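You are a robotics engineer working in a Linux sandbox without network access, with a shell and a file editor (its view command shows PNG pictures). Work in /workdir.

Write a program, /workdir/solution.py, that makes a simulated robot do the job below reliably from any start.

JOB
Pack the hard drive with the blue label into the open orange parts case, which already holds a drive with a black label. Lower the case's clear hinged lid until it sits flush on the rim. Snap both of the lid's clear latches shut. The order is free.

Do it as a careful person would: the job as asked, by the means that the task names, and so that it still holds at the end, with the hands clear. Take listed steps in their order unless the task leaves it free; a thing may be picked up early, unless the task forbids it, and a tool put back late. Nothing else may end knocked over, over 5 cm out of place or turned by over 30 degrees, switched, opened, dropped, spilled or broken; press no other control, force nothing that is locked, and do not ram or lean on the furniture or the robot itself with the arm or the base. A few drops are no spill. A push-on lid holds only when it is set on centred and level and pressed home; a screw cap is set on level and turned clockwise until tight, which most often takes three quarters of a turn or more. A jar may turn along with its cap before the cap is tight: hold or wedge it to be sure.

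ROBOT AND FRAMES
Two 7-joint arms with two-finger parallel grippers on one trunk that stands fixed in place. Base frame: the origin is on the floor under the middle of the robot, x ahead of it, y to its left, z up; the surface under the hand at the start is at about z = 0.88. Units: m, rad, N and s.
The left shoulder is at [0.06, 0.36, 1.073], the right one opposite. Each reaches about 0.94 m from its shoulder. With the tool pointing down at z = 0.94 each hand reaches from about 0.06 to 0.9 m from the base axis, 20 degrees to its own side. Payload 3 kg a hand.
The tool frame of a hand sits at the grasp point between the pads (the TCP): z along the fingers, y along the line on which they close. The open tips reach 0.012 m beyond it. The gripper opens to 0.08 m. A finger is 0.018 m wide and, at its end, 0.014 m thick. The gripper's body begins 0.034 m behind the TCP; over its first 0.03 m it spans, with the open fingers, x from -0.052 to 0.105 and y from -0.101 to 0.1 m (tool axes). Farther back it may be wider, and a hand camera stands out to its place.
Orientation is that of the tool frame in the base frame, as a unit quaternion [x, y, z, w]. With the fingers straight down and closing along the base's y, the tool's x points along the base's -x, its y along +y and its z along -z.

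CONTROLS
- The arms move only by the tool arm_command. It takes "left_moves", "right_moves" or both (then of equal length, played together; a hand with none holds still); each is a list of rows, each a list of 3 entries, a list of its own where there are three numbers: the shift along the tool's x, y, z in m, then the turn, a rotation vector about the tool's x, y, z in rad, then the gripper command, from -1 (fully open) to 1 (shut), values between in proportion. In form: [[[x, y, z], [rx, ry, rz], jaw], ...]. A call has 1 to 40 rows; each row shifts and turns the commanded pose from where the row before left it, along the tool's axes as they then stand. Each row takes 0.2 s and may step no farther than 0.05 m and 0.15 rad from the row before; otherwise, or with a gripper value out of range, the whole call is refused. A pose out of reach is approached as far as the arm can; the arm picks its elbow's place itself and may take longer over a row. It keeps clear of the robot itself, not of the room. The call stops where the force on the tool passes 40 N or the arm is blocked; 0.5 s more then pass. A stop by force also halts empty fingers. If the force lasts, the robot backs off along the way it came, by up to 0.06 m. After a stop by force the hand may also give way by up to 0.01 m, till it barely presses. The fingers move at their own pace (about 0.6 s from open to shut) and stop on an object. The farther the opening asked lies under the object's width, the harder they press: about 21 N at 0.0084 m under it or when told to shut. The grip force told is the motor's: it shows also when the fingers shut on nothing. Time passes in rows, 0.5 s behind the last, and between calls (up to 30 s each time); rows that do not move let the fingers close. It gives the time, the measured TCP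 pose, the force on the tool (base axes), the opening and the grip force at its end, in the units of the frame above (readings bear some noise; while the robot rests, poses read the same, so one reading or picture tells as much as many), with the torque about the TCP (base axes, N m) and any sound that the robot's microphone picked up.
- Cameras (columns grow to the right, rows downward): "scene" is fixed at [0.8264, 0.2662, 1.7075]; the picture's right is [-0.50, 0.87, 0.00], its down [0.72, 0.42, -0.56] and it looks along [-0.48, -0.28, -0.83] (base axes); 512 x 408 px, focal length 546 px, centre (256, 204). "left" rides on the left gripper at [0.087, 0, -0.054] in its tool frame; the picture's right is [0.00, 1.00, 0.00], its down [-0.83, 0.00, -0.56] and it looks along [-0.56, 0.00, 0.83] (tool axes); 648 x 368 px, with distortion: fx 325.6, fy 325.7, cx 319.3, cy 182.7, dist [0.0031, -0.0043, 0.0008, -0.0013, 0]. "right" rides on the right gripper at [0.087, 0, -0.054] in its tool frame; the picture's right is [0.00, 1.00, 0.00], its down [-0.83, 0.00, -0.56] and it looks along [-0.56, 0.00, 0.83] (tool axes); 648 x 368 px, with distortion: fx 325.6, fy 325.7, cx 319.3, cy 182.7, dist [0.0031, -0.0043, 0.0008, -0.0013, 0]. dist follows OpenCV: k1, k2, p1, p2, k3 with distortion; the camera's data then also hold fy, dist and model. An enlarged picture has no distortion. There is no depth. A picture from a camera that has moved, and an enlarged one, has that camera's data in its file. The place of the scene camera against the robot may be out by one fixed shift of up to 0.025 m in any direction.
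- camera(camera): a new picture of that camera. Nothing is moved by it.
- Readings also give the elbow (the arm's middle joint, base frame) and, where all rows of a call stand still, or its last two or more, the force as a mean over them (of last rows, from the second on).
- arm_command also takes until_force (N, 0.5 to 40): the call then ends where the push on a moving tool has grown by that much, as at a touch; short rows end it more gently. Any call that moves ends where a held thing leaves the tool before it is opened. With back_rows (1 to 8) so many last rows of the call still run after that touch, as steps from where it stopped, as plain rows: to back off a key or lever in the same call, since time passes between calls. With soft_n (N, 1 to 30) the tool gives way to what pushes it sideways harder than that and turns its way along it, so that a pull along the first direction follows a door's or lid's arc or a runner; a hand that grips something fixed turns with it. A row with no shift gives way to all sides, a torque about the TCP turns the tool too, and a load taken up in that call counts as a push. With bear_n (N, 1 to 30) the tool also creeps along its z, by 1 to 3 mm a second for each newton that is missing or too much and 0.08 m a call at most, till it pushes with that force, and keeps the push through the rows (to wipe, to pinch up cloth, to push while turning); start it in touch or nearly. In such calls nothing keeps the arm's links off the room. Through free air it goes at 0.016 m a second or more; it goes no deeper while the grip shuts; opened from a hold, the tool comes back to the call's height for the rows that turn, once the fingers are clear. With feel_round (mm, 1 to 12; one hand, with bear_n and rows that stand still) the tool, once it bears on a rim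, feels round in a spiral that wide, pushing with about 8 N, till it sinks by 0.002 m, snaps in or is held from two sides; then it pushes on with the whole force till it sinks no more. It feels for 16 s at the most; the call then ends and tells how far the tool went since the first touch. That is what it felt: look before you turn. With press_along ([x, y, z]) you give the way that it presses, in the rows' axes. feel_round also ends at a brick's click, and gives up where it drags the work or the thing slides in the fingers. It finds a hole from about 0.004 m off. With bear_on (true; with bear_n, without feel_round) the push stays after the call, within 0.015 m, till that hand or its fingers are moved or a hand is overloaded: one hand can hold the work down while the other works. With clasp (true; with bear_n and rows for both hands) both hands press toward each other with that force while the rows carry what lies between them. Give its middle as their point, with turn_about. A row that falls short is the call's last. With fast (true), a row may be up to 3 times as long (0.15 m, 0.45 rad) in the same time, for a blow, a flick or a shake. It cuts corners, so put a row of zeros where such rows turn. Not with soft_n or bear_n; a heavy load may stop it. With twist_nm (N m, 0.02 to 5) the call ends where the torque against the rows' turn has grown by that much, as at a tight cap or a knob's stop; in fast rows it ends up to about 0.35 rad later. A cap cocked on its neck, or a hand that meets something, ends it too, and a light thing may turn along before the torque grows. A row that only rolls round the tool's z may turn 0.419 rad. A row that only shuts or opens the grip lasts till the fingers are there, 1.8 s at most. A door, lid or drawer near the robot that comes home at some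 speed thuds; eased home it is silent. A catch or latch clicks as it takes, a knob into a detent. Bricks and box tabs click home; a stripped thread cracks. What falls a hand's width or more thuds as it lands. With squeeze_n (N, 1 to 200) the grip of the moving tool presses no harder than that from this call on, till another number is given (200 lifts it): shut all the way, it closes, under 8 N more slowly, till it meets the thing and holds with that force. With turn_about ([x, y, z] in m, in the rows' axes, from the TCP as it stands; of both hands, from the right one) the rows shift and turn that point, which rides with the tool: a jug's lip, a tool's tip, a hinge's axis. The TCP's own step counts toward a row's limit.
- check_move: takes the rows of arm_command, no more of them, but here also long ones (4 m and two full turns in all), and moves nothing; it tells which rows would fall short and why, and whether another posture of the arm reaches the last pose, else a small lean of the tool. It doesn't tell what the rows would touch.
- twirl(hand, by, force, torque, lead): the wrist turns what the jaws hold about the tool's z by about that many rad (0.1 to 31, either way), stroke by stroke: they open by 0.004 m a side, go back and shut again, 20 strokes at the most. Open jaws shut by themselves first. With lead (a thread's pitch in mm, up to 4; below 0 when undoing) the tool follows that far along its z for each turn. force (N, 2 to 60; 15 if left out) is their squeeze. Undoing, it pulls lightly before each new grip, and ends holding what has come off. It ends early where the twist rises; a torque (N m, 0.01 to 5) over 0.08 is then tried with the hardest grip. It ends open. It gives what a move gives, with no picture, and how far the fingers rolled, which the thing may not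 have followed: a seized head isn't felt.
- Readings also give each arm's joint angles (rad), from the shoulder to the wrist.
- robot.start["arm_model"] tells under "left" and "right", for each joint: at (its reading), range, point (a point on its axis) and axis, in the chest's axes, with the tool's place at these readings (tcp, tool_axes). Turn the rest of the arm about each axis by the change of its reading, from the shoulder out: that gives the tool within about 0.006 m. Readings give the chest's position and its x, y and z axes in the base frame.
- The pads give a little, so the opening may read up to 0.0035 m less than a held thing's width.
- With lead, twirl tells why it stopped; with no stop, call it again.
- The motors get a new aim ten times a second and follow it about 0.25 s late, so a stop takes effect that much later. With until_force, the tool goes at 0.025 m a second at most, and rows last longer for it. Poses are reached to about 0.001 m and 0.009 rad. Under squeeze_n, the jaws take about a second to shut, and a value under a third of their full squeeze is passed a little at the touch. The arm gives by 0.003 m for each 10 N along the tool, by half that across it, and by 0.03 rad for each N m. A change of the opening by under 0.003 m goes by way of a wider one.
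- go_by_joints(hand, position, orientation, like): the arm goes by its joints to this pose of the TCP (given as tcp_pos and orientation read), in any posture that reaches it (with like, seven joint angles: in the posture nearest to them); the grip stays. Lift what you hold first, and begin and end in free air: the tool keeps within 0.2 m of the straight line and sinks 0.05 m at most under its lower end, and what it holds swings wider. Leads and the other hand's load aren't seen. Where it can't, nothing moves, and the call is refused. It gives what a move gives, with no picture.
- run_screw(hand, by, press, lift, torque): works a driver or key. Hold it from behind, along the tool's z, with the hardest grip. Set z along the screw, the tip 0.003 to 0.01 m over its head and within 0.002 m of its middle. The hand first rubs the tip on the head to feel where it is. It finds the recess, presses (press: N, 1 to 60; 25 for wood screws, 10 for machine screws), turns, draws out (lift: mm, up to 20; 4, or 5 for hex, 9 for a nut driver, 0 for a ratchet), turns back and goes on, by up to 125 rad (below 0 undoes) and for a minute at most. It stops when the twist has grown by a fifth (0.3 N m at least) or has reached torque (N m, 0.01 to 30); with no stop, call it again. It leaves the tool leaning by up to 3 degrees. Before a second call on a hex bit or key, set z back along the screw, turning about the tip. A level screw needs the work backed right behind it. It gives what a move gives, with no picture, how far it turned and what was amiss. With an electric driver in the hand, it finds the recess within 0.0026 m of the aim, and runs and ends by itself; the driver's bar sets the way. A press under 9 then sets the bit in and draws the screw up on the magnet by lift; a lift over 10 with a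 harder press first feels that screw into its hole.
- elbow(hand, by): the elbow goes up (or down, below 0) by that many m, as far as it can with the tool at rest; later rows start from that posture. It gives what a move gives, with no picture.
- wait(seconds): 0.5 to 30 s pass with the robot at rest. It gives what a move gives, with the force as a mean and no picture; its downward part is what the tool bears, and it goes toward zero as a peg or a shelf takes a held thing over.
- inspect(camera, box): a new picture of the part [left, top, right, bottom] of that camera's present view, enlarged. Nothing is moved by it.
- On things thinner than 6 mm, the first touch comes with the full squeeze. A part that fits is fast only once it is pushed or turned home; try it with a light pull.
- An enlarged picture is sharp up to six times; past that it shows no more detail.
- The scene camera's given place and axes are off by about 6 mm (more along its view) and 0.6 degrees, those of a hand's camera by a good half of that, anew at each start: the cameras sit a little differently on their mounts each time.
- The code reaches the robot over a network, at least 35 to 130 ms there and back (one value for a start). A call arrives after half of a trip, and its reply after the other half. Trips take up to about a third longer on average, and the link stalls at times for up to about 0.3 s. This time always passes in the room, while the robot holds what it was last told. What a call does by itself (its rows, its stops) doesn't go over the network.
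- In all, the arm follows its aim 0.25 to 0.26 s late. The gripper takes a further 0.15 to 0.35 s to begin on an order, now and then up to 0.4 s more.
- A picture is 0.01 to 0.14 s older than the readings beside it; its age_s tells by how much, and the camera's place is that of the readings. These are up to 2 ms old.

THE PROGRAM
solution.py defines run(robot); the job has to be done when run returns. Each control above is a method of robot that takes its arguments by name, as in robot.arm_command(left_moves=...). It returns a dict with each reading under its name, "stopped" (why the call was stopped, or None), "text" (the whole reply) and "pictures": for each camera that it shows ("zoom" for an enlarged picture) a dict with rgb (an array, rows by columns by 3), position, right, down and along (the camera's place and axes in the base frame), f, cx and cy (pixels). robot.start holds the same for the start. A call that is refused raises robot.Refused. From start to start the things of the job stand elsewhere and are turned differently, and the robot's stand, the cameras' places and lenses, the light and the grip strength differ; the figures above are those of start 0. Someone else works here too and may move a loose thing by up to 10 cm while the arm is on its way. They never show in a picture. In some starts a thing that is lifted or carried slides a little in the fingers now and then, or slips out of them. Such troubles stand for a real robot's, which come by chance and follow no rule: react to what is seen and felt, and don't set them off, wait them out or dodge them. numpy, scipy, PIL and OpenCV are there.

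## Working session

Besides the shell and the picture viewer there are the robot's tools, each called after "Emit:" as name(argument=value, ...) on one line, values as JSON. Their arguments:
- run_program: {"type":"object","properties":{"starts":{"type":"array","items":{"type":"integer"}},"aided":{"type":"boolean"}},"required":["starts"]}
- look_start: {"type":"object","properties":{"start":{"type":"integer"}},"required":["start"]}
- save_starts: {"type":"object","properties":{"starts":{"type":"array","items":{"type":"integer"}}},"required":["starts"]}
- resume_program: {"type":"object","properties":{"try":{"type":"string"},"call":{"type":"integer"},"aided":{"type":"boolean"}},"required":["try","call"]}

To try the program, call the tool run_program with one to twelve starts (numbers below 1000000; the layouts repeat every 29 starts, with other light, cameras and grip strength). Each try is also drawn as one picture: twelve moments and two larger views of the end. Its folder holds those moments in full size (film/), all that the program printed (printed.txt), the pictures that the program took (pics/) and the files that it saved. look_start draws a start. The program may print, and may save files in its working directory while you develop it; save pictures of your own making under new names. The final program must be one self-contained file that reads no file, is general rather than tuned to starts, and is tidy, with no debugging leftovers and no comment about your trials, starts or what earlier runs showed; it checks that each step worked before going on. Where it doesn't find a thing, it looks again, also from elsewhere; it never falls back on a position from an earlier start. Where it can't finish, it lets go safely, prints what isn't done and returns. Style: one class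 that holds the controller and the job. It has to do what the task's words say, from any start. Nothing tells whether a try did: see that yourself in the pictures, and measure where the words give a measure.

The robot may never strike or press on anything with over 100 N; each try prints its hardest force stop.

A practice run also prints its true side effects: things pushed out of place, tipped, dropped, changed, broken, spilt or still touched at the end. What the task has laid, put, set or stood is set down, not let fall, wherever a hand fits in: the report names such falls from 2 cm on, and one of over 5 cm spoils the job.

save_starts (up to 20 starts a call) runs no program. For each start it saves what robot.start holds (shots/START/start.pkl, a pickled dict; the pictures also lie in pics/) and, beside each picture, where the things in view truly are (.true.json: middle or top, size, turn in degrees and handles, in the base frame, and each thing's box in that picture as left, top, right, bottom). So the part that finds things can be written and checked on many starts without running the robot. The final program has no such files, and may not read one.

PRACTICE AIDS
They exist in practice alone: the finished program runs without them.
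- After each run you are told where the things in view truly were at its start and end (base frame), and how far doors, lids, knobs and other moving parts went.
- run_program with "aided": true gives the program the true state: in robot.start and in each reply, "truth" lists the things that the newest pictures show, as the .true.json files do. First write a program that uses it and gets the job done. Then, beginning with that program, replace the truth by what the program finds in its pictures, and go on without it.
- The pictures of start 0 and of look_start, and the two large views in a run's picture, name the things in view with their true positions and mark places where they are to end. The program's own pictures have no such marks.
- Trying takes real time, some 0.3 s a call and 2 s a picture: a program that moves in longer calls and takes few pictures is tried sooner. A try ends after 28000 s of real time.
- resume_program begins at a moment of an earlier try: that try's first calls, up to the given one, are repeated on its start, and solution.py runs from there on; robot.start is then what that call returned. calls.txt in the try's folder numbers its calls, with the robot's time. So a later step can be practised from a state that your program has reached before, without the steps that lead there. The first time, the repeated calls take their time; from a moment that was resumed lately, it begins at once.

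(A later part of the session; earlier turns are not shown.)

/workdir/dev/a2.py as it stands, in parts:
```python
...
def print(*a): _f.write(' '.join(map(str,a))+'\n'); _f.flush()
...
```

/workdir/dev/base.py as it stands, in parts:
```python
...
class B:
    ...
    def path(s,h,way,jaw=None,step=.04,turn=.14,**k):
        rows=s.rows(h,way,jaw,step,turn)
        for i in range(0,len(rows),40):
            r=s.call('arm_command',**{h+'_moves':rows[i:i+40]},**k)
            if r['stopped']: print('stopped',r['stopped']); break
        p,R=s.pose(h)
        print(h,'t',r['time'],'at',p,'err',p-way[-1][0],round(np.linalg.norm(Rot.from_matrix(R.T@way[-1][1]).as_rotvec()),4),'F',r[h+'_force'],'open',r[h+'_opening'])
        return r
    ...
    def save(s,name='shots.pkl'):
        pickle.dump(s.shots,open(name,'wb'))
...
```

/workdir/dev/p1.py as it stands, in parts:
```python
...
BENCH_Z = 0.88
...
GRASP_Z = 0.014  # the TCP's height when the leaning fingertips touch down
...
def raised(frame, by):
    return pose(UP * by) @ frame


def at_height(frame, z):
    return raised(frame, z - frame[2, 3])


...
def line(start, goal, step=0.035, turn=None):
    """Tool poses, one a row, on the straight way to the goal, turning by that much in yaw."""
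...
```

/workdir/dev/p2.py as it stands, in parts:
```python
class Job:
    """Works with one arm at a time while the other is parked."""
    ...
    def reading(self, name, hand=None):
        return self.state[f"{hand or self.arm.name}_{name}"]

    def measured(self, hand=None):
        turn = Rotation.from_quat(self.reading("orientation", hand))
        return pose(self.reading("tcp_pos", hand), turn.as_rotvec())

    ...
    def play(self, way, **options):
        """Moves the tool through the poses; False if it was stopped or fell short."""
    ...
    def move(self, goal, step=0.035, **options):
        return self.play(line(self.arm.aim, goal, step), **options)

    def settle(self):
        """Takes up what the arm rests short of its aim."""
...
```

View /workdir/pics/v2001.png

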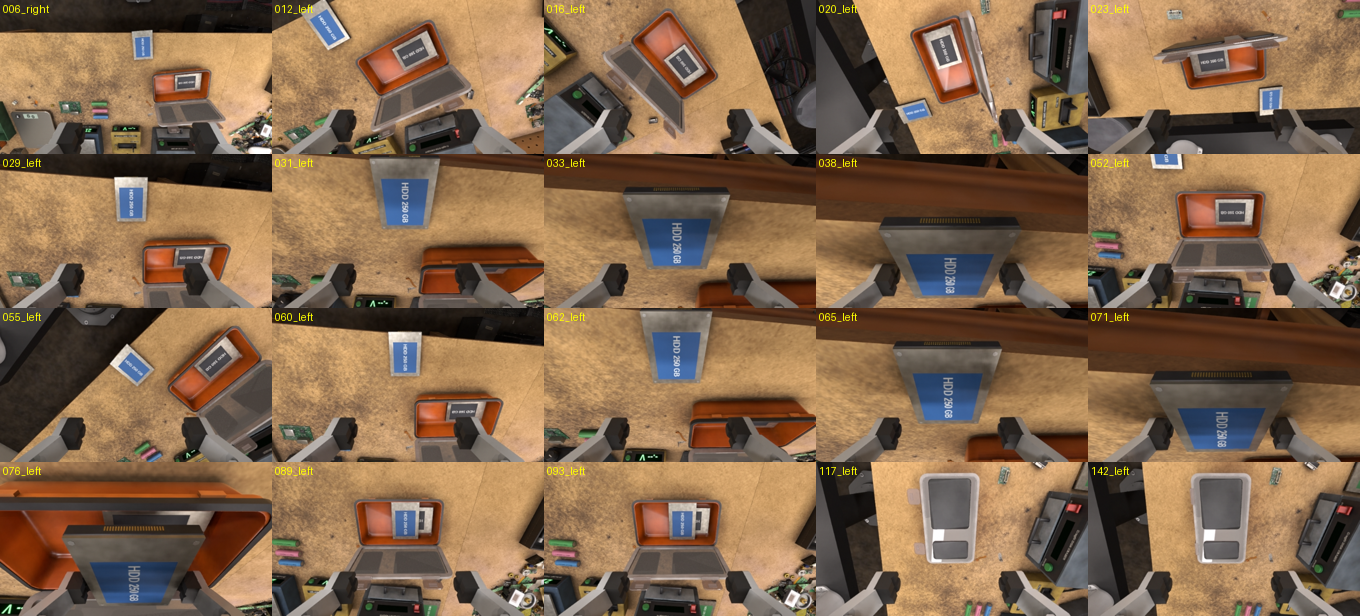

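View /workdir/pics/v2004.png

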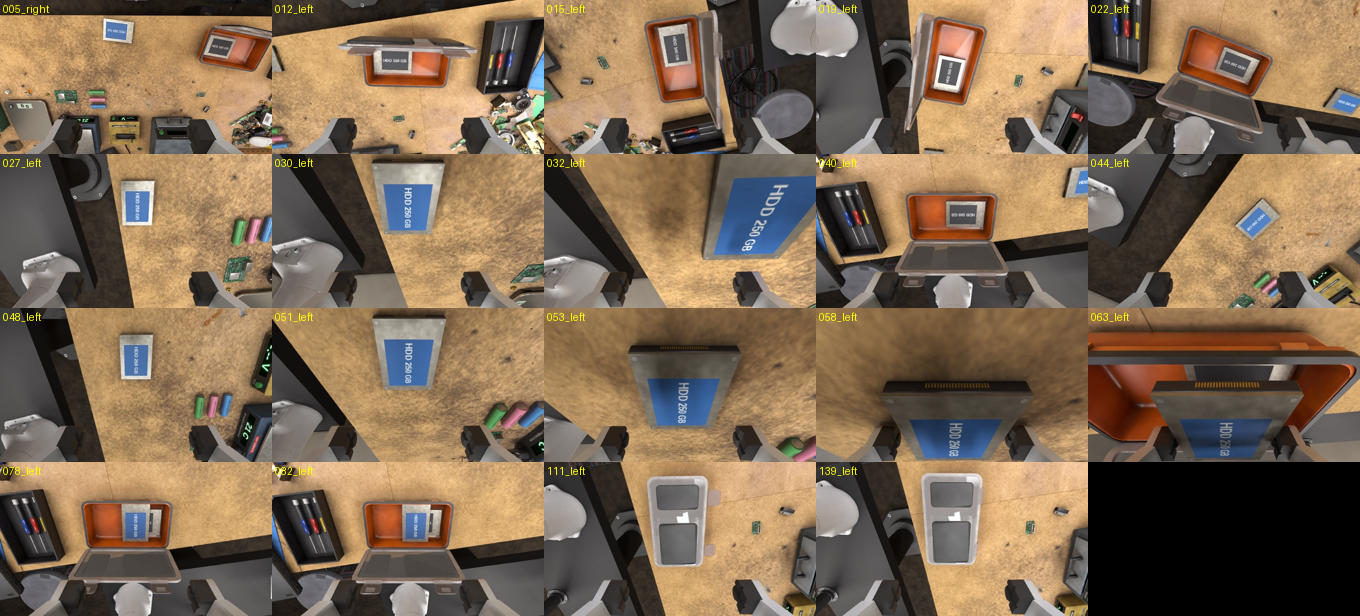

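```bash
cd /workdir && cp solution.py dev/solution_final1.py && cp dev/p1.py dev/p1_v30.py && cp dev/p2.py dev/p2_v30.py && cat > solution.py <<'E'
def run(robot):
    print(robot.start["stopped"], "|", robot.start["text"][:900])
E
sed -n 25,45p runs/048_start2001/calls.txt; cat dev/dbg.py
```

```text
25 37.3 s camera
26 38.3 s arm_command
27 38.5 s camera
28 39.4 s arm_command
29 40.2 s arm_command
30 42.9 s arm_command
31 43.0 s camera
32 44.8 s arm_command
33 45.7 s arm_command
34 46.8 s arm_command
35 48.4 s arm_command
36 49.7 s arm_command
37 51.3 s arm_command
38 51.4 s check_move
39 52.5 s arm_command
40 53.3 s arm_command
41 53.4 s check_move
42 55.5 s arm_command
43 55.6 s camera
44 55.7 s check_move
45 58.2 s arm_command


# ---- development only
import pickle, time as _time, traceback
np.set_printoptions(precision=3, suppress=True, linewidth=170)
_f = open('log.txt', 'w'); _log = []; _T = {}; _stack = []
def say(*a): _f.write('  ' * len(_stack) + ' '.join(map(str, a)) + '\n'); _f.flush()
def _short(r):
    if isinstance(r, np.ndarray) and r.shape == (4, 4): return '[%.3f %.3f %.4f %.0f t%.0f]' % (*r[:2, 3], r[2, 3] - BENCH_Z, np.degrees(heading(r)), np.degrees(np.arccos(min(1, abs(r[2, 2])))))
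    if isinstance(r, SimpleNamespace):
        if hasattr(r, 'way'): return 'plan %s yaw %.2f cost %.2f strain %.2f top %.3f n %d' % (r.arm.name, r.yaw, r.cost, strain(r.arm, r.way), max(t[2, 3] for t in r.way) - BENCH_Z, len(r.way))
        return getattr(r, 'name', 'view')
    if isinstance(r, list): return 'list%d' % len(r)
    if isinstance(r, (float, np.floating)): return '%.4f' % r
    return str(r)
def _wrap(name):
    f = getattr(Job, name)
    def g(self, *a, **k):
        say('>', name, *map(_short, a), 't=%.1f' % self.state['time'], self.arm.name[0]); _stack.append(name)
        try: r = f(self, *a, **k)
        finally: _stack.pop()
        say('<', name, _short(r), 'q', np.round(self.reading('joint angles'), 1), *(['case', _short(self.case)] if 'case' in name or 'see' in name else ['drive', _short(self.drive)] if 'drive' in name or name == 'close_in' else [])); return r
    setattr(Job, name, g)
for _n in 'find_case measure_case follow_case find_drive choose_plan hover close_in grasp carry lower_drive slide choose_fork lower_lid see_shut_lid press_lid snap touch'.split(): _wrap(_n)
_fit = fit
def fit(views, thing, *a, **k):
    r = _fit(views, thing, *a, **k)
    import sys
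    if sys._getframe(1).f_code.co_name not in ('drive_in',) and not (thing is LID_PANELS and 'see_shut_lid' not in _stack and 'measure_case' not in _stack): say('fit', thing.fill, np.round(r.shares, 2), _short(r.frame))
    return r
_hr = has_room
def has_room(*a):
    r = _hr(*a); say('< room', r); return r
_pa = pull_away
def pull_away(*a):
    r = _pa(*a); say('pull', r); return r
_lso = latch_sticks_out
def latch_sticks_out(*a):
    r = _lso(*a); say('sticks', r); return r
class _Robot:
    def __init__(s, r): s.r = r; s.start = r.start; s.Refused = r.Refused
    def __getattr__(s, n):
        def call(**k):
            r = getattr(s.r, n)(**k)
            if n == 'camera':
                _log.append(dict(tag='/'.join(_stack), cam=k['camera'], pic=r['pictures'][k['camera']], truth=r.get('truth'), tool=s.job.measured()))
            elif n == 'check_move':
                t = r['text']
                if 'short' in t: say('no:', t[t.index('('):][:90])
            else:
                x = [l[:170] for l in r['text'].split('\n') if not l.startswith(('time', 'left_', 'right_', 'chest', 'left joints', 'right joints', 'heard', 'stops so'))]
                if n != 'arm_command' or (x and 'until_force' not in k) or r.get('heard') or (r['stopped'] and 'until_force' not in k): say('X', n, r['time'], (r['stopped'] or '')[:90], x[:1] if not r['stopped'] else '', r.get('heard') or '')
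            return r
        return call
def _hook(job): pass
def run(robot):
    r = _Robot(robot); job = r.job = Job(r); t = _time.process_time(); _hook(job)
    try: job.run()
    except Exception: say(traceback.format_exc()); raise
    finally: say('END', job.state['time'], 'cpu %.1f' % (_time.process_time() - t), 'pics', len(_log)); pickle.dump(_log, open('log.pkl', 'wb'))
```

Emit:
resume_program(try="048_start2002", call=29)

```text
start 2002: the program ran to its end; ended at 35 s after 0 calls; force stops 1, the hardest at 40 N; side effects: none; picture: runs/049_start2002/film.png
truly, at the start (base frame, m): hard drive middle [0.486, -0.337, 0.885], turned -179.0 degrees; orange parts case top [0.499, 0.173, 0.883], turned -55.0 degrees; parts case lid middle [0.55, 0.208, 0.988], turned to 92.0 degrees (shut 0.0, open 92.0); left case latch middle [0.516, 0.258, 1.064], turned to 80.0 degrees (shut 0.0, open 80.0); right case latch middle [0.586, 0.158, 1.064], turned to 80.0 degrees (shut 0.0, open 80.0); hard drive middle [0.478, 0.203, 0.889], turned -55.0 degrees; precision screwdriver middle [0.53, 0.471, 0.891], turned -93.0 degrees; screwdriver tray middle [0.532, 0.509, 0.9], turned -93.0 degrees; parts case middle [0.497, 0.172, 0.903], turned -55.0 degrees; precision screwdriver middle [0.531, 0.497, 0.891], turned -93.0 degrees; precision screwdriver middle [0.533, 0.523, 0.891], turned -93.0 degrees
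truly, at the end (base frame, m): hard drive middle [0.486, -0.337, 0.885], turned -179.0 degrees; orange parts case top [0.499, 0.173, 0.883], turned -55.0 degrees; parts case lid middle [0.55, 0.208, 0.988], turned to 92.0 degrees (shut 0.0, open 92.0); left case latch middle [0.516, 0.258, 1.064], turned to 80.0 degrees (shut 0.0, open 80.0); right case latch middle [0.586, 0.158, 1.064], turned to 80.0 degrees (shut 0.0, open 80.0); lithium cell middle [0.685, -0.23, 0.889], turned -90.0 degrees; router board middle [0.71, -0.36, 0.887], turned -90.0 degrees; lithium cell middle [0.719, -0.23, 0.889], turned -90.0 degrees; lithium cell middle [0.753, -0.23, 0.889], turned -90.0 degrees; antenna lead middle [0.443, 0.614, 0.87]; antenna lead middle [0.463, 0.608, 0.868]; test button middle [0.801, -0.166, 0.909], slid to -0.0 (shut 0.0, open 0.003); laptop lid middle [0.431, 0.793, 0.912], turned to -0.0 degrees (shut 0.0, open 120.0); flex offcut middle [0.689, -0.02, 0.888], turned 44.0 degrees; screwdriver tray middle [0.532, 0.509, 0.9], turned -93.0 degrees; laptop middle [0.434, 0.793, 0.894], turned -86.0 degrees
truly, parts that move: parts case lid turns from 0 (shut) to 92 (open) degrees: 92 at the start, 92 to 92 on the way, 92 at the end; left case latch turns from 0 (shut) to 80 (open) degrees: 80 at the start, 80 to 80 on the way, 80 at the end; right case latch turns from 0 (shut) to 80 (open) degrees: 80 at the start, 80 to 80 on the way, 80 at the end; laptop lid turns from 0 (shut) to 120 (open) degrees: -0 at the start, -0 to -0 on the way, -0 at the end; disk eraser switch turns from -22 (shut) to 22 (open) degrees: -22 at the start, -22 to -22 on the way, -22 at the end; erase button slides from 0 (shut) to 3 (open) mm: -0 at the start, -0 to -0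 on the way, -0 at the end; preheater dial turns from 0 (shut) to 120 (open) degrees: 0 at the start, 0 to 0 on the way, 0 at the end; scrap scale tare button slides from 0 (shut) to 2 (open) mm: -0 at the start, -0 to -0 on the way, -0 at the end
stopped in row 6 (right hand): the force on the tool passed its limit at 40 N (the readings are from after the stop); the commanded pose is now the measured one | time: 35.4
left_tcp_pos: [0.2382, 0.5585, 1.1193]
left_orientation: [0.0, 1.0, 0.0, 0.0]
left_force: [1.0, 0.1, -0.7]
left_wrist_torque: [0.02, 0.02, -0.01]
left_opening: 0.0799
left_grip_force: 0.0
left_joint angles: [-0.225, -1.089, -0.45, 2.714, -0.398, 1.48, -0.408]
left_elbow: [-0.1884, 0.3391, 1.2826]
right_tcp_pos: [0.486, -0.3371, 0.8939]
right_orientation: [-0.007, 0.994, -0.001, 0.105]
right_force: [0.4, 0.2, -0.3]
right_wrist_torque: [0.03, 0.04, -0.03]
right_opening: 0.0802
right_grip_force: 0.1
right_joint angles: [-0.154, -0.063, 0.213, 2.775, 0.0, 0.22, 0.047]
right_elbow: [0.1203, -0.3516, 1.3952]
right joints allow a turn about the tool's z of: [2.094, -3.665]
chest position: [0.0001, -0.0002, 1.073]
chest axes: [[1.0, 0.0, -0.0001], [0.0, 1.0, 0.0], [0.0001, 0.0, 1.0]]
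stops so far: 1, the hardest at 40 N
stopped in row 6 (right hand): the force on the tool passed its l
```

```bash
cd /workdir && cat > dev/probe_touch.py <<'E'


def run(robot):
    np.set_printoptions(precision=4, suppress=True, linewidth=170)
    job = Job.__new__(Job)
    job.robot, job.state = robot, robot.start
    job.arm = SimpleNamespace(name="right", aim=job.measured("right"), jaw=-1.0)
    print("start", job.measured()[:3, 3], job.reading("joint angles"))
    top = job.arm.aim
    job.move(at_height(top, BENCH_Z + GRASP_Z + 0.005), 0.01)
    for k in range(18):
        job.move(at_height(top, BENCH_Z + GRASP_Z + 0.005 - 0.0005 * k))
        print(round(0.005 - 0.0005 * k, 4), job.measured()[:3, 3], job.reading("force"), job.reading("wrist_torque"), job.state["stopped"])
        if job.state["stopped"]: break
E
cat dev/p1.py dev/p2.py dev/probe_touch.py > solution.py
```

```text
(no output)
```

Emit:
resume_program(try="048_start2002", call=28)

```text
start 2002: the program ran to its end; ended at 48 s after 19 calls; force stops 0; side effects: none; picture: runs/050_start2002/film.png
truly, at the start (base frame, m): hard drive middle [0.486, -0.337, 0.885], turned -179.0 degrees; orange parts case top [0.499, 0.173, 0.883], turned -55.0 degrees; parts case lid middle [0.55, 0.208, 0.988], turned to 92.0 degrees (shut 0.0, open 92.0); left case latch middle [0.516, 0.258, 1.064], turned to 80.0 degrees (shut 0.0, open 80.0); right case latch middle [0.586, 0.158, 1.064], turned to 80.0 degrees (shut 0.0, open 80.0); hard drive middle [0.478, 0.203, 0.889], turned -55.0 degrees; precision screwdriver middle [0.53, 0.471, 0.891], turned -93.0 degrees; screwdriver tray middle [0.532, 0.509, 0.9], turned -93.0 degrees; parts case middle [0.497, 0.172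, 0.903], turned -55.0 degrees; precision screwdriver middle [0.531, 0.497, 0.891], turned -93.0 degrees; precision screwdriver middle [0.533, 0.523, 0.891], turned -93.0 degrees
truly, at the end (base frame, m): hard drive middle [0.486, -0.337, 0.885], turned -179.0 degrees; orange parts case top [0.499, 0.173, 0.883], turned -55.0 degrees; parts case lid middle [0.55, 0.208, 0.988], turned to 92.0 degrees (shut 0.0, open 92.0); left case latch middle [0.516, 0.258, 1.064], turned to 80.0 degrees (shut 0.0, open 80.0); right case latch middle [0.586, 0.158, 1.064], turned to 80.0 degrees (shut 0.0, open 80.0); lithium cell middle [0.685, -0.23, 0.889], turned -90.0 degrees; router board middle [0.71, -0.36, 0.887], turned -90.0 degrees; lithium cell middle [0.719, -0.23, 0.889], turned -90.0 degrees; lithium cell middle [0.753, -0.23, 0.889], turned -90.0 degrees; antenna lead middle [0.443, 0.614, 0.87]; antenna lead middle [0.463, 0.608, 0.868]; test button middle [0.801, -0.166, 0.909], slid to -0.0 (shut 0.0, open 0.003); laptop lid middle [0.431, 0.793, 0.912], turned to -0.0 degrees (shut 0.0, open 120.0); flex offcut middle [0.689, -0.02, 0.888], turned 44.0 degrees; screwdriver tray middle [0.532, 0.509, 0.9], turned -93.0 degrees; laptop middle [0.434, 0.793, 0.894], turned -86.0 degrees
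truly, parts that move: parts case lid turns from 0 (shut) to 92 (open) degrees: 92 at the start, 92 to 92 on the way, 92 at the end; left case latch turns from 0 (shut) to 80 (open) degrees: 80 at the start, 80 to 80 on the way, 80 at the end; right case latch turns from 0 (shut) to 80 (open) degrees: 80 at the start, 80 to 80 on the way, 80 at the end; laptop lid turns from 0 (shut) to 120 (open) degrees: -0 at the start, -0 to -0 on the way, -0 at the end; disk eraser switch turns from -22 (shut) to 22 (open) degrees: -22 at the start, -22 to -22 on the way, -22 at the end; erase button slides from 0 (shut) to 3 (open) mm: -0 at the start, -0 to -0 on the way, -0 at the end; preheater dial turns from 0 (shut) to 120 (open) degrees: 0 at the start, 0 to 0 on the way, 0 at the end; scrap scale tare button slides from 0 (shut) to 2 (open) mm: -0 at the start, -0 to -0 on the way, -0 at the end
start [ 0.4866 -0.3376  0.9252] [-0.134, -0.162, 0.202, 2.766, 0.052, 0.326, 0.009]
0.005 [ 0.4855 -0.3376  0.898 ] [-0.6, 0.4, 0.1] [0.01, 0.0, -0.01] None
0.0045 [ 0.4855 -0.3376  0.898 ] [0.2, -0.1, -0.2] [-0.01, -0.03, 0.03] None
0.004 [ 0.4856 -0.3375  0.897 ] [0.6, -0.2, 0.5] [0.02, 0.05, 0.02] None
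0.0035 [ 0.4855 -0.3373  0.8961] [0.0, 0.8, 0.1] [-0.03, -0.04, 0.0] None
0.003 [ 0.4855 -0.3373  0.8962] [0.0, 0.5, -0.5] [-0.03, 0.0, 0.0] None
0.0025 [ 0.4866 -0.3371  0.8952] [-0.3, -0.9, -0.1] [-0.01, 0.0, 0.01] None
0.002 [ 0.4864 -0.3371  0.8953] [-0.3, 0.0, -0.5] [0.01, 0.01, 0.02] None
0.0015 [ 0.4865 -0.3372  0.8943] [-1.0, 0.2, 0.2] [0.0, -0.01, 0.01] None
0.001 [ 0.4865 -0.3372  0.8942] [0.4, 0.1, -0.1] [0.01, 0.01, 0.02] None
0.0005 [ 0.4866 -0.3372  0.894 ] [-0.4, -0.7, 2.3] [0.12, 0.03, 0.01] None
0.0 [ 0.4866 -0.3372  0.894 ] [-1.0, -1.2, 2.6] [0.12, 0.01, 0.02] None
-0.0005 [ 0.4866 -0.3371  0.894 ] [-0.7, -0.6, 3.5] [0.11, 0.01, 0.0] None
-0.001 [ 0.4866 -0.337   0.894 ] [-1.4, -1.1, 5.8] [-0.08, 0.0, 0.06] None
-0.0015 [ 0.4866 -0.3369  0.894 ] [0.1, 0.3, 6.9] [0.07, 0.05, 0.01] None
-0.002 [ 0.4866 -0.3369  0.894 ] [0.9, -0.1, 7.5] [0.15, 0.06, 0.07] None
-0.0025 [ 0.4866 -0.3369  0.894 ] [-2.5, 2.9, 9.7] [0.16, 0.08, 0.01] None
-0.003 [ 0.4866 -0.3369  0.894 ] [-1.0, 2.2, 10.3] [0.12, 0.11, -0.03] None
-0.0035 [ 0.4866 -0.3369  0.894 ] [-1.7, 2.8, 9.7] [0.12, 0.07, -0.02] None
```

```bash
cd /workdir && cat > dev/probe_touch.py <<'E'


def run(robot):
    np.set_printoptions(precision=4, suppress=True, linewidth=170)
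    job = Job.__new__(Job)
    job.robot, job.state = robot, robot.start
    job.arm = SimpleNamespace(name="right", aim=job.measured("right"), jaw=-1.0)
    top = job.arm.aim
    for step in (0.002, 0.001, 0.0007):
        out = []
        for k in range(12):
            goal = at_height(top, BENCH_Z + GRASP_Z + 0.0001 * (k - 6))
            job.move(raised(goal, 0.031))
            job.settle()
            near = raised(goal, 0.006)
            job.play(line(job.arm.aim, near) + line(near, raised(goal, -0.002), step), until_force=4)
            s = job.state["stopped"] or "-"
            out.append("LIMIT" if "limit" in s else s[:14] + "/" + "".join(c for c in s[30:] if c.isdigit() or c == "."))
            if k == 0: print(s)
        print(step, out)
E
cat dev/p1.py dev/p2.py dev/probe_touch.py > solution.py
```

```text
(no output)
```

Emit:
resume_program(try="048_start2002", call=28)

```text
start 2002: the program ran to its end; ended at 198 s after 95 calls; force stops 4, the hardest at 40 N; side effects: none; picture: runs/051_start2002/film.png
truly, at the start (base frame, m): hard drive middle [0.486, -0.337, 0.885], turned -179.0 degrees; orange parts case top [0.499, 0.173, 0.883], turned -55.0 degrees; parts case lid middle [0.55, 0.208, 0.988], turned to 92.0 degrees (shut 0.0, open 92.0); left case latch middle [0.516, 0.258, 1.064], turned to 80.0 degrees (shut 0.0, open 80.0); right case latch middle [0.586, 0.158, 1.064], turned to 80.0 degrees (shut 0.0, open 80.0); hard drive middle [0.478, 0.203, 0.889], turned -55.0 degrees; precision screwdriver middle [0.53, 0.471, 0.891], turned -93.0 degrees; screwdriver tray middle [0.532, 0.509, 0.9], turned -93.0 degrees; parts case middle [0.497, 0.172, 0.903], turned -55.0 degrees; precision screwdriver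 middle [0.531, 0.497, 0.891], turned -93.0 degrees; precision screwdriver middle [0.533, 0.523, 0.891], turned -93.0 degrees
truly, at the end (base frame, m): hard drive middle [0.486, -0.337, 0.885], turned -179.0 degrees; orange parts case top [0.499, 0.173, 0.883], turned -55.0 degrees; parts case lid middle [0.55, 0.208, 0.988], turned to 92.0 degrees (shut 0.0, open 92.0); left case latch middle [0.516, 0.258, 1.064], turned to 80.0 degrees (shut 0.0, open 80.0); right case latch middle [0.586, 0.158, 1.064], turned to 80.0 degrees (shut 0.0, open 80.0); lithium cell middle [0.685, -0.23, 0.889], turned -90.0 degrees; router board middle [0.71, -0.36, 0.887], turned -90.0 degrees; lithium cell middle [0.719, -0.23, 0.889], turned -90.0 degrees; lithium cell middle [0.753, -0.23, 0.889], turned -90.0 degrees; antenna lead middle [0.443, 0.614, 0.87]; antenna lead middle [0.463, 0.608, 0.868]; laptop lid middle [0.431, 0.793, 0.912], turned to -0.0 degrees (shut 0.0, open 120.0); flex offcut middle [0.689, -0.02, 0.888], turned 44.0 degrees; screwdriver tray middle [0.532, 0.509, 0.9], turned -93.0 degrees; laptop middle [0.434, 0.793, 0.894], turned -86.0 degrees; precision screwdriver middle [0.533, 0.523, 0.891], turned -93.0 degrees
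truly, parts that move: parts case lid turns from 0 (shut) to 92 (open) degrees: 92 at the start, 92 to 92 on the way, 92 at the end; left case latch turns from 0 (shut) to 80 (open) degrees: 80 at the start, 80 to 80 on the way, 80 at the end; right case latch turns from 0 (shut) to 80 (open) degrees: 80 at the start, 80 to 80 on the way, 80 at the end; laptop lid turns from 0 (shut) to 120 (open) degrees: -0 at the start, -0 to -0 on the way, -0 at the end
stopped in row 6 (right hand): the force on the tool changed by as much as was asked; the commanded pose now lies on the row's line, as far along as the tool got
0.002 ['stopped in row/', 'LIMIT', 'stopped in row/', 'stopped in row/', 'stopped in row/', 'LIMIT', 'stopped in row/', 'stopped in row/', '-/', 'stopped in row/', 'stopped in row/', 'stopped in row/']
stopped in row 10 (right hand): the force on the tool changed by as much as was asked; the commanded pose now lies on the row's line, as far along as the tool got
0.001 ['stopped in row/', 'stopped in row/', 'stopped in row/', 'stopped in row/', 'stopped in row/', 'stopped in row/', 'stopped in row/', 'stopped in row/', '-/', 'stopped in row/', 'stopped in row/', 'stopped in row/']
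stopped in row 12 (right hand): the force on the tool changed by as much as was asked; the commanded pose now lies on the row's line, as far along as the tool got
0.0007 ['stopped in row/', '-/', 'stopped in row/', 'stopped in row/', 'LIMIT', 'stopped in row/', 'stopped in row/', 'stopped in row/', 'LIMIT', 'stopped in row/', 'stopped in row/', '-/']
```

```bash
cd /workdir && cat > solution.py <<'E'
def run(robot):
    s = robot.start
    print(s["stopped"], "|", s.get("heard"), "|", s["left_tcp_pos"], s["left_opening"])
E
```

```text
(no output)
```

Emit:
resume_program(try="048_start2001", call=34)

```text
start 2001: the program ran to its end; ended at 47 s after 0 calls; force stops 0; side effects: none; picture: runs/052_start2001/film.png
truly, at the start (base frame, m): hard drive middle [0.442, -0.004, 0.885], turned 4.0 degrees; orange parts case top [0.586, 0.138, 0.883], turned -84.0 degrees; parts case lid middle [0.647, 0.144, 0.988], turned to 92.0 degrees (shut 0.0, open 92.0); left case latch middle [0.642, 0.204, 1.064], turned to 80.0 degrees (shut 0.0, open 80.0); right case latch middle [0.655, 0.083, 1.064], turned to 80.0 degrees (shut 0.0, open 80.0); precision screwdriver middle [0.53, 0.521, 0.891], turned -93.0 degrees; precision screwdriver middle [0.531, 0.547, 0.891], turned -93.0 degrees; screwdriver tray middle [0.532, 0.559, 0.9], turned -93.0 degrees; plastic offcut middle [0.627, 0.601, 0.922], turned -145.0 degrees; precision screwdriver middle [0.533, 0.573, 0.891], turned -93.0 degrees
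truly, at the end (base frame, m): hard drive middle [0.444, 0.0, 0.885], turned 5.0 degrees; orange parts case top [0.586, 0.138, 0.883], turned -84.0 degrees; parts case lid middle [0.647, 0.144, 0.988], turned to 92.0 degrees (shut 0.0, open 92.0); left case latch middle [0.642, 0.204, 1.064], turned to 80.0 degrees (shut 0.0, open 80.0); right case latch middle [0.655, 0.083, 1.064], turned to 80.0 degrees (shut 0.0, open 80.0); parts case middle [0.584, 0.138, 0.903], turned -84.0 degrees; hard drive middle [0.582, 0.174, 0.889], turned -84.0 degrees; flex offcut middle [0.689, 0.03, 0.888], turned 44.0 degrees; lithium cell middle [0.685, -0.18, 0.889], turned -90.0 degrees; lithium cell middle [0.719, -0.18, 0.889], turned -90.0 degrees; lithium cell middle [0.753, -0.18, 0.889], turned -90.0 degrees; board fragment middle [0.7, 0.25, 0.884], turned -90.0 degrees; test button middle [0.801, -0.116, 0.909], slid to -0.0 (shut 0.0, open 0.003); erase button middle [0.811, 0.076, 0.977], slid to -0.0 (shut 0.0, open 0.003); router board middle [0.71, -0.31, 0.887], turned -90.0 degrees; disk eraser switch middle [0.807, 0.206, 0.974], turned to -22.0 degrees (shut -22.0, open 22.0)
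truly, parts that move: parts case lid turns from 0 (shut) to 92 (open) degrees: 92 at the start, 92 to 92 on the way, 92 at the end; left case latch turns from 0 (shut) to 80 (open) degrees: 80 at the start, 80 to 80 on the way, 80 at the end; right case latch turns from 0 (shut) to 80 (open) degrees: 80 at the start, 80 to 80 on the way, 80 at the end; laptop lid turns from 0 (shut) to 120 (open) degrees: -0 at the start, -0 to -0 on the way, -0 at the end; disk eraser switch turns from -22 (shut) to 22 (open) degrees: -22 at the start, -22 to -22 on the way, -22 at the end; erase button slides from 0 (shut) to 3 (open) mm: -0 at the start, -0 to -0 on the way, -0 at the end; disk eraser drawer slides from 0 (shut) to 125 (open) mm: 0 at the start, 0 to 0 on the way, 0 at the end; cell tester spring contact slides from 0 (shut) to 11 (open) mm: -0 at the start, -0 to -0 on the way, -0 at the end
stopped in row 3 (left hand): the held thing left the tool; the commanded pose is now the measured one | None | [0.4434, 0.0013, 0.9177] 0.0001
```

```bash
cd /workdir && cp dev/solution_final1.py solution.py && cmp solution.py runs/048_start2001/solution.py && echo restored && cat > dev/packed.py <<'E'
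"""For each run: the last hand picture before the lid is lowered, and the last picture of all."""
import sys, glob, os
from PIL import Image, ImageDraw
ds = sorted(glob.glob(sys.argv[1]))
w, h, cols = 324, 184, 4
out = Image.new('RGB', (w * cols, h * ((2 * len(ds) + cols - 1) // cols)))
for i, d in enumerate(ds):
    fs = [f for f in sorted(glob.glob(d + '/pics/*.png')) if not os.path.basename(f).startswith('000')]
    print(d, len(fs))
    for j, f in enumerate((fs[-3], fs[-1])):
        im = Image.open(f).convert('RGB').resize((w, h))
        ImageDraw.Draw(im).text((3, 3), d[-4:] + ' ' + os.path.basename(f)[:-4], fill=(255, 255, 0))
        k = 2 * i + j
        out.paste(im, (k % cols * w, k // cols * h))
out.save('pics/v.png')
E
python dev/packed.py 'runs/048_start*'
```

```text
restored
runs/048_start2001 20
runs/048_start2002 17
runs/048_start2003 17
runs/048_start2004 19
runs/048_start2005 17
runs/048_start2006 17
runs/048_start2007 18
runs/048_start2008 17
runs/048_start2009 17
runs/048_start2010 14
runs/048_start2011 14
runs/048_start2012 14
```

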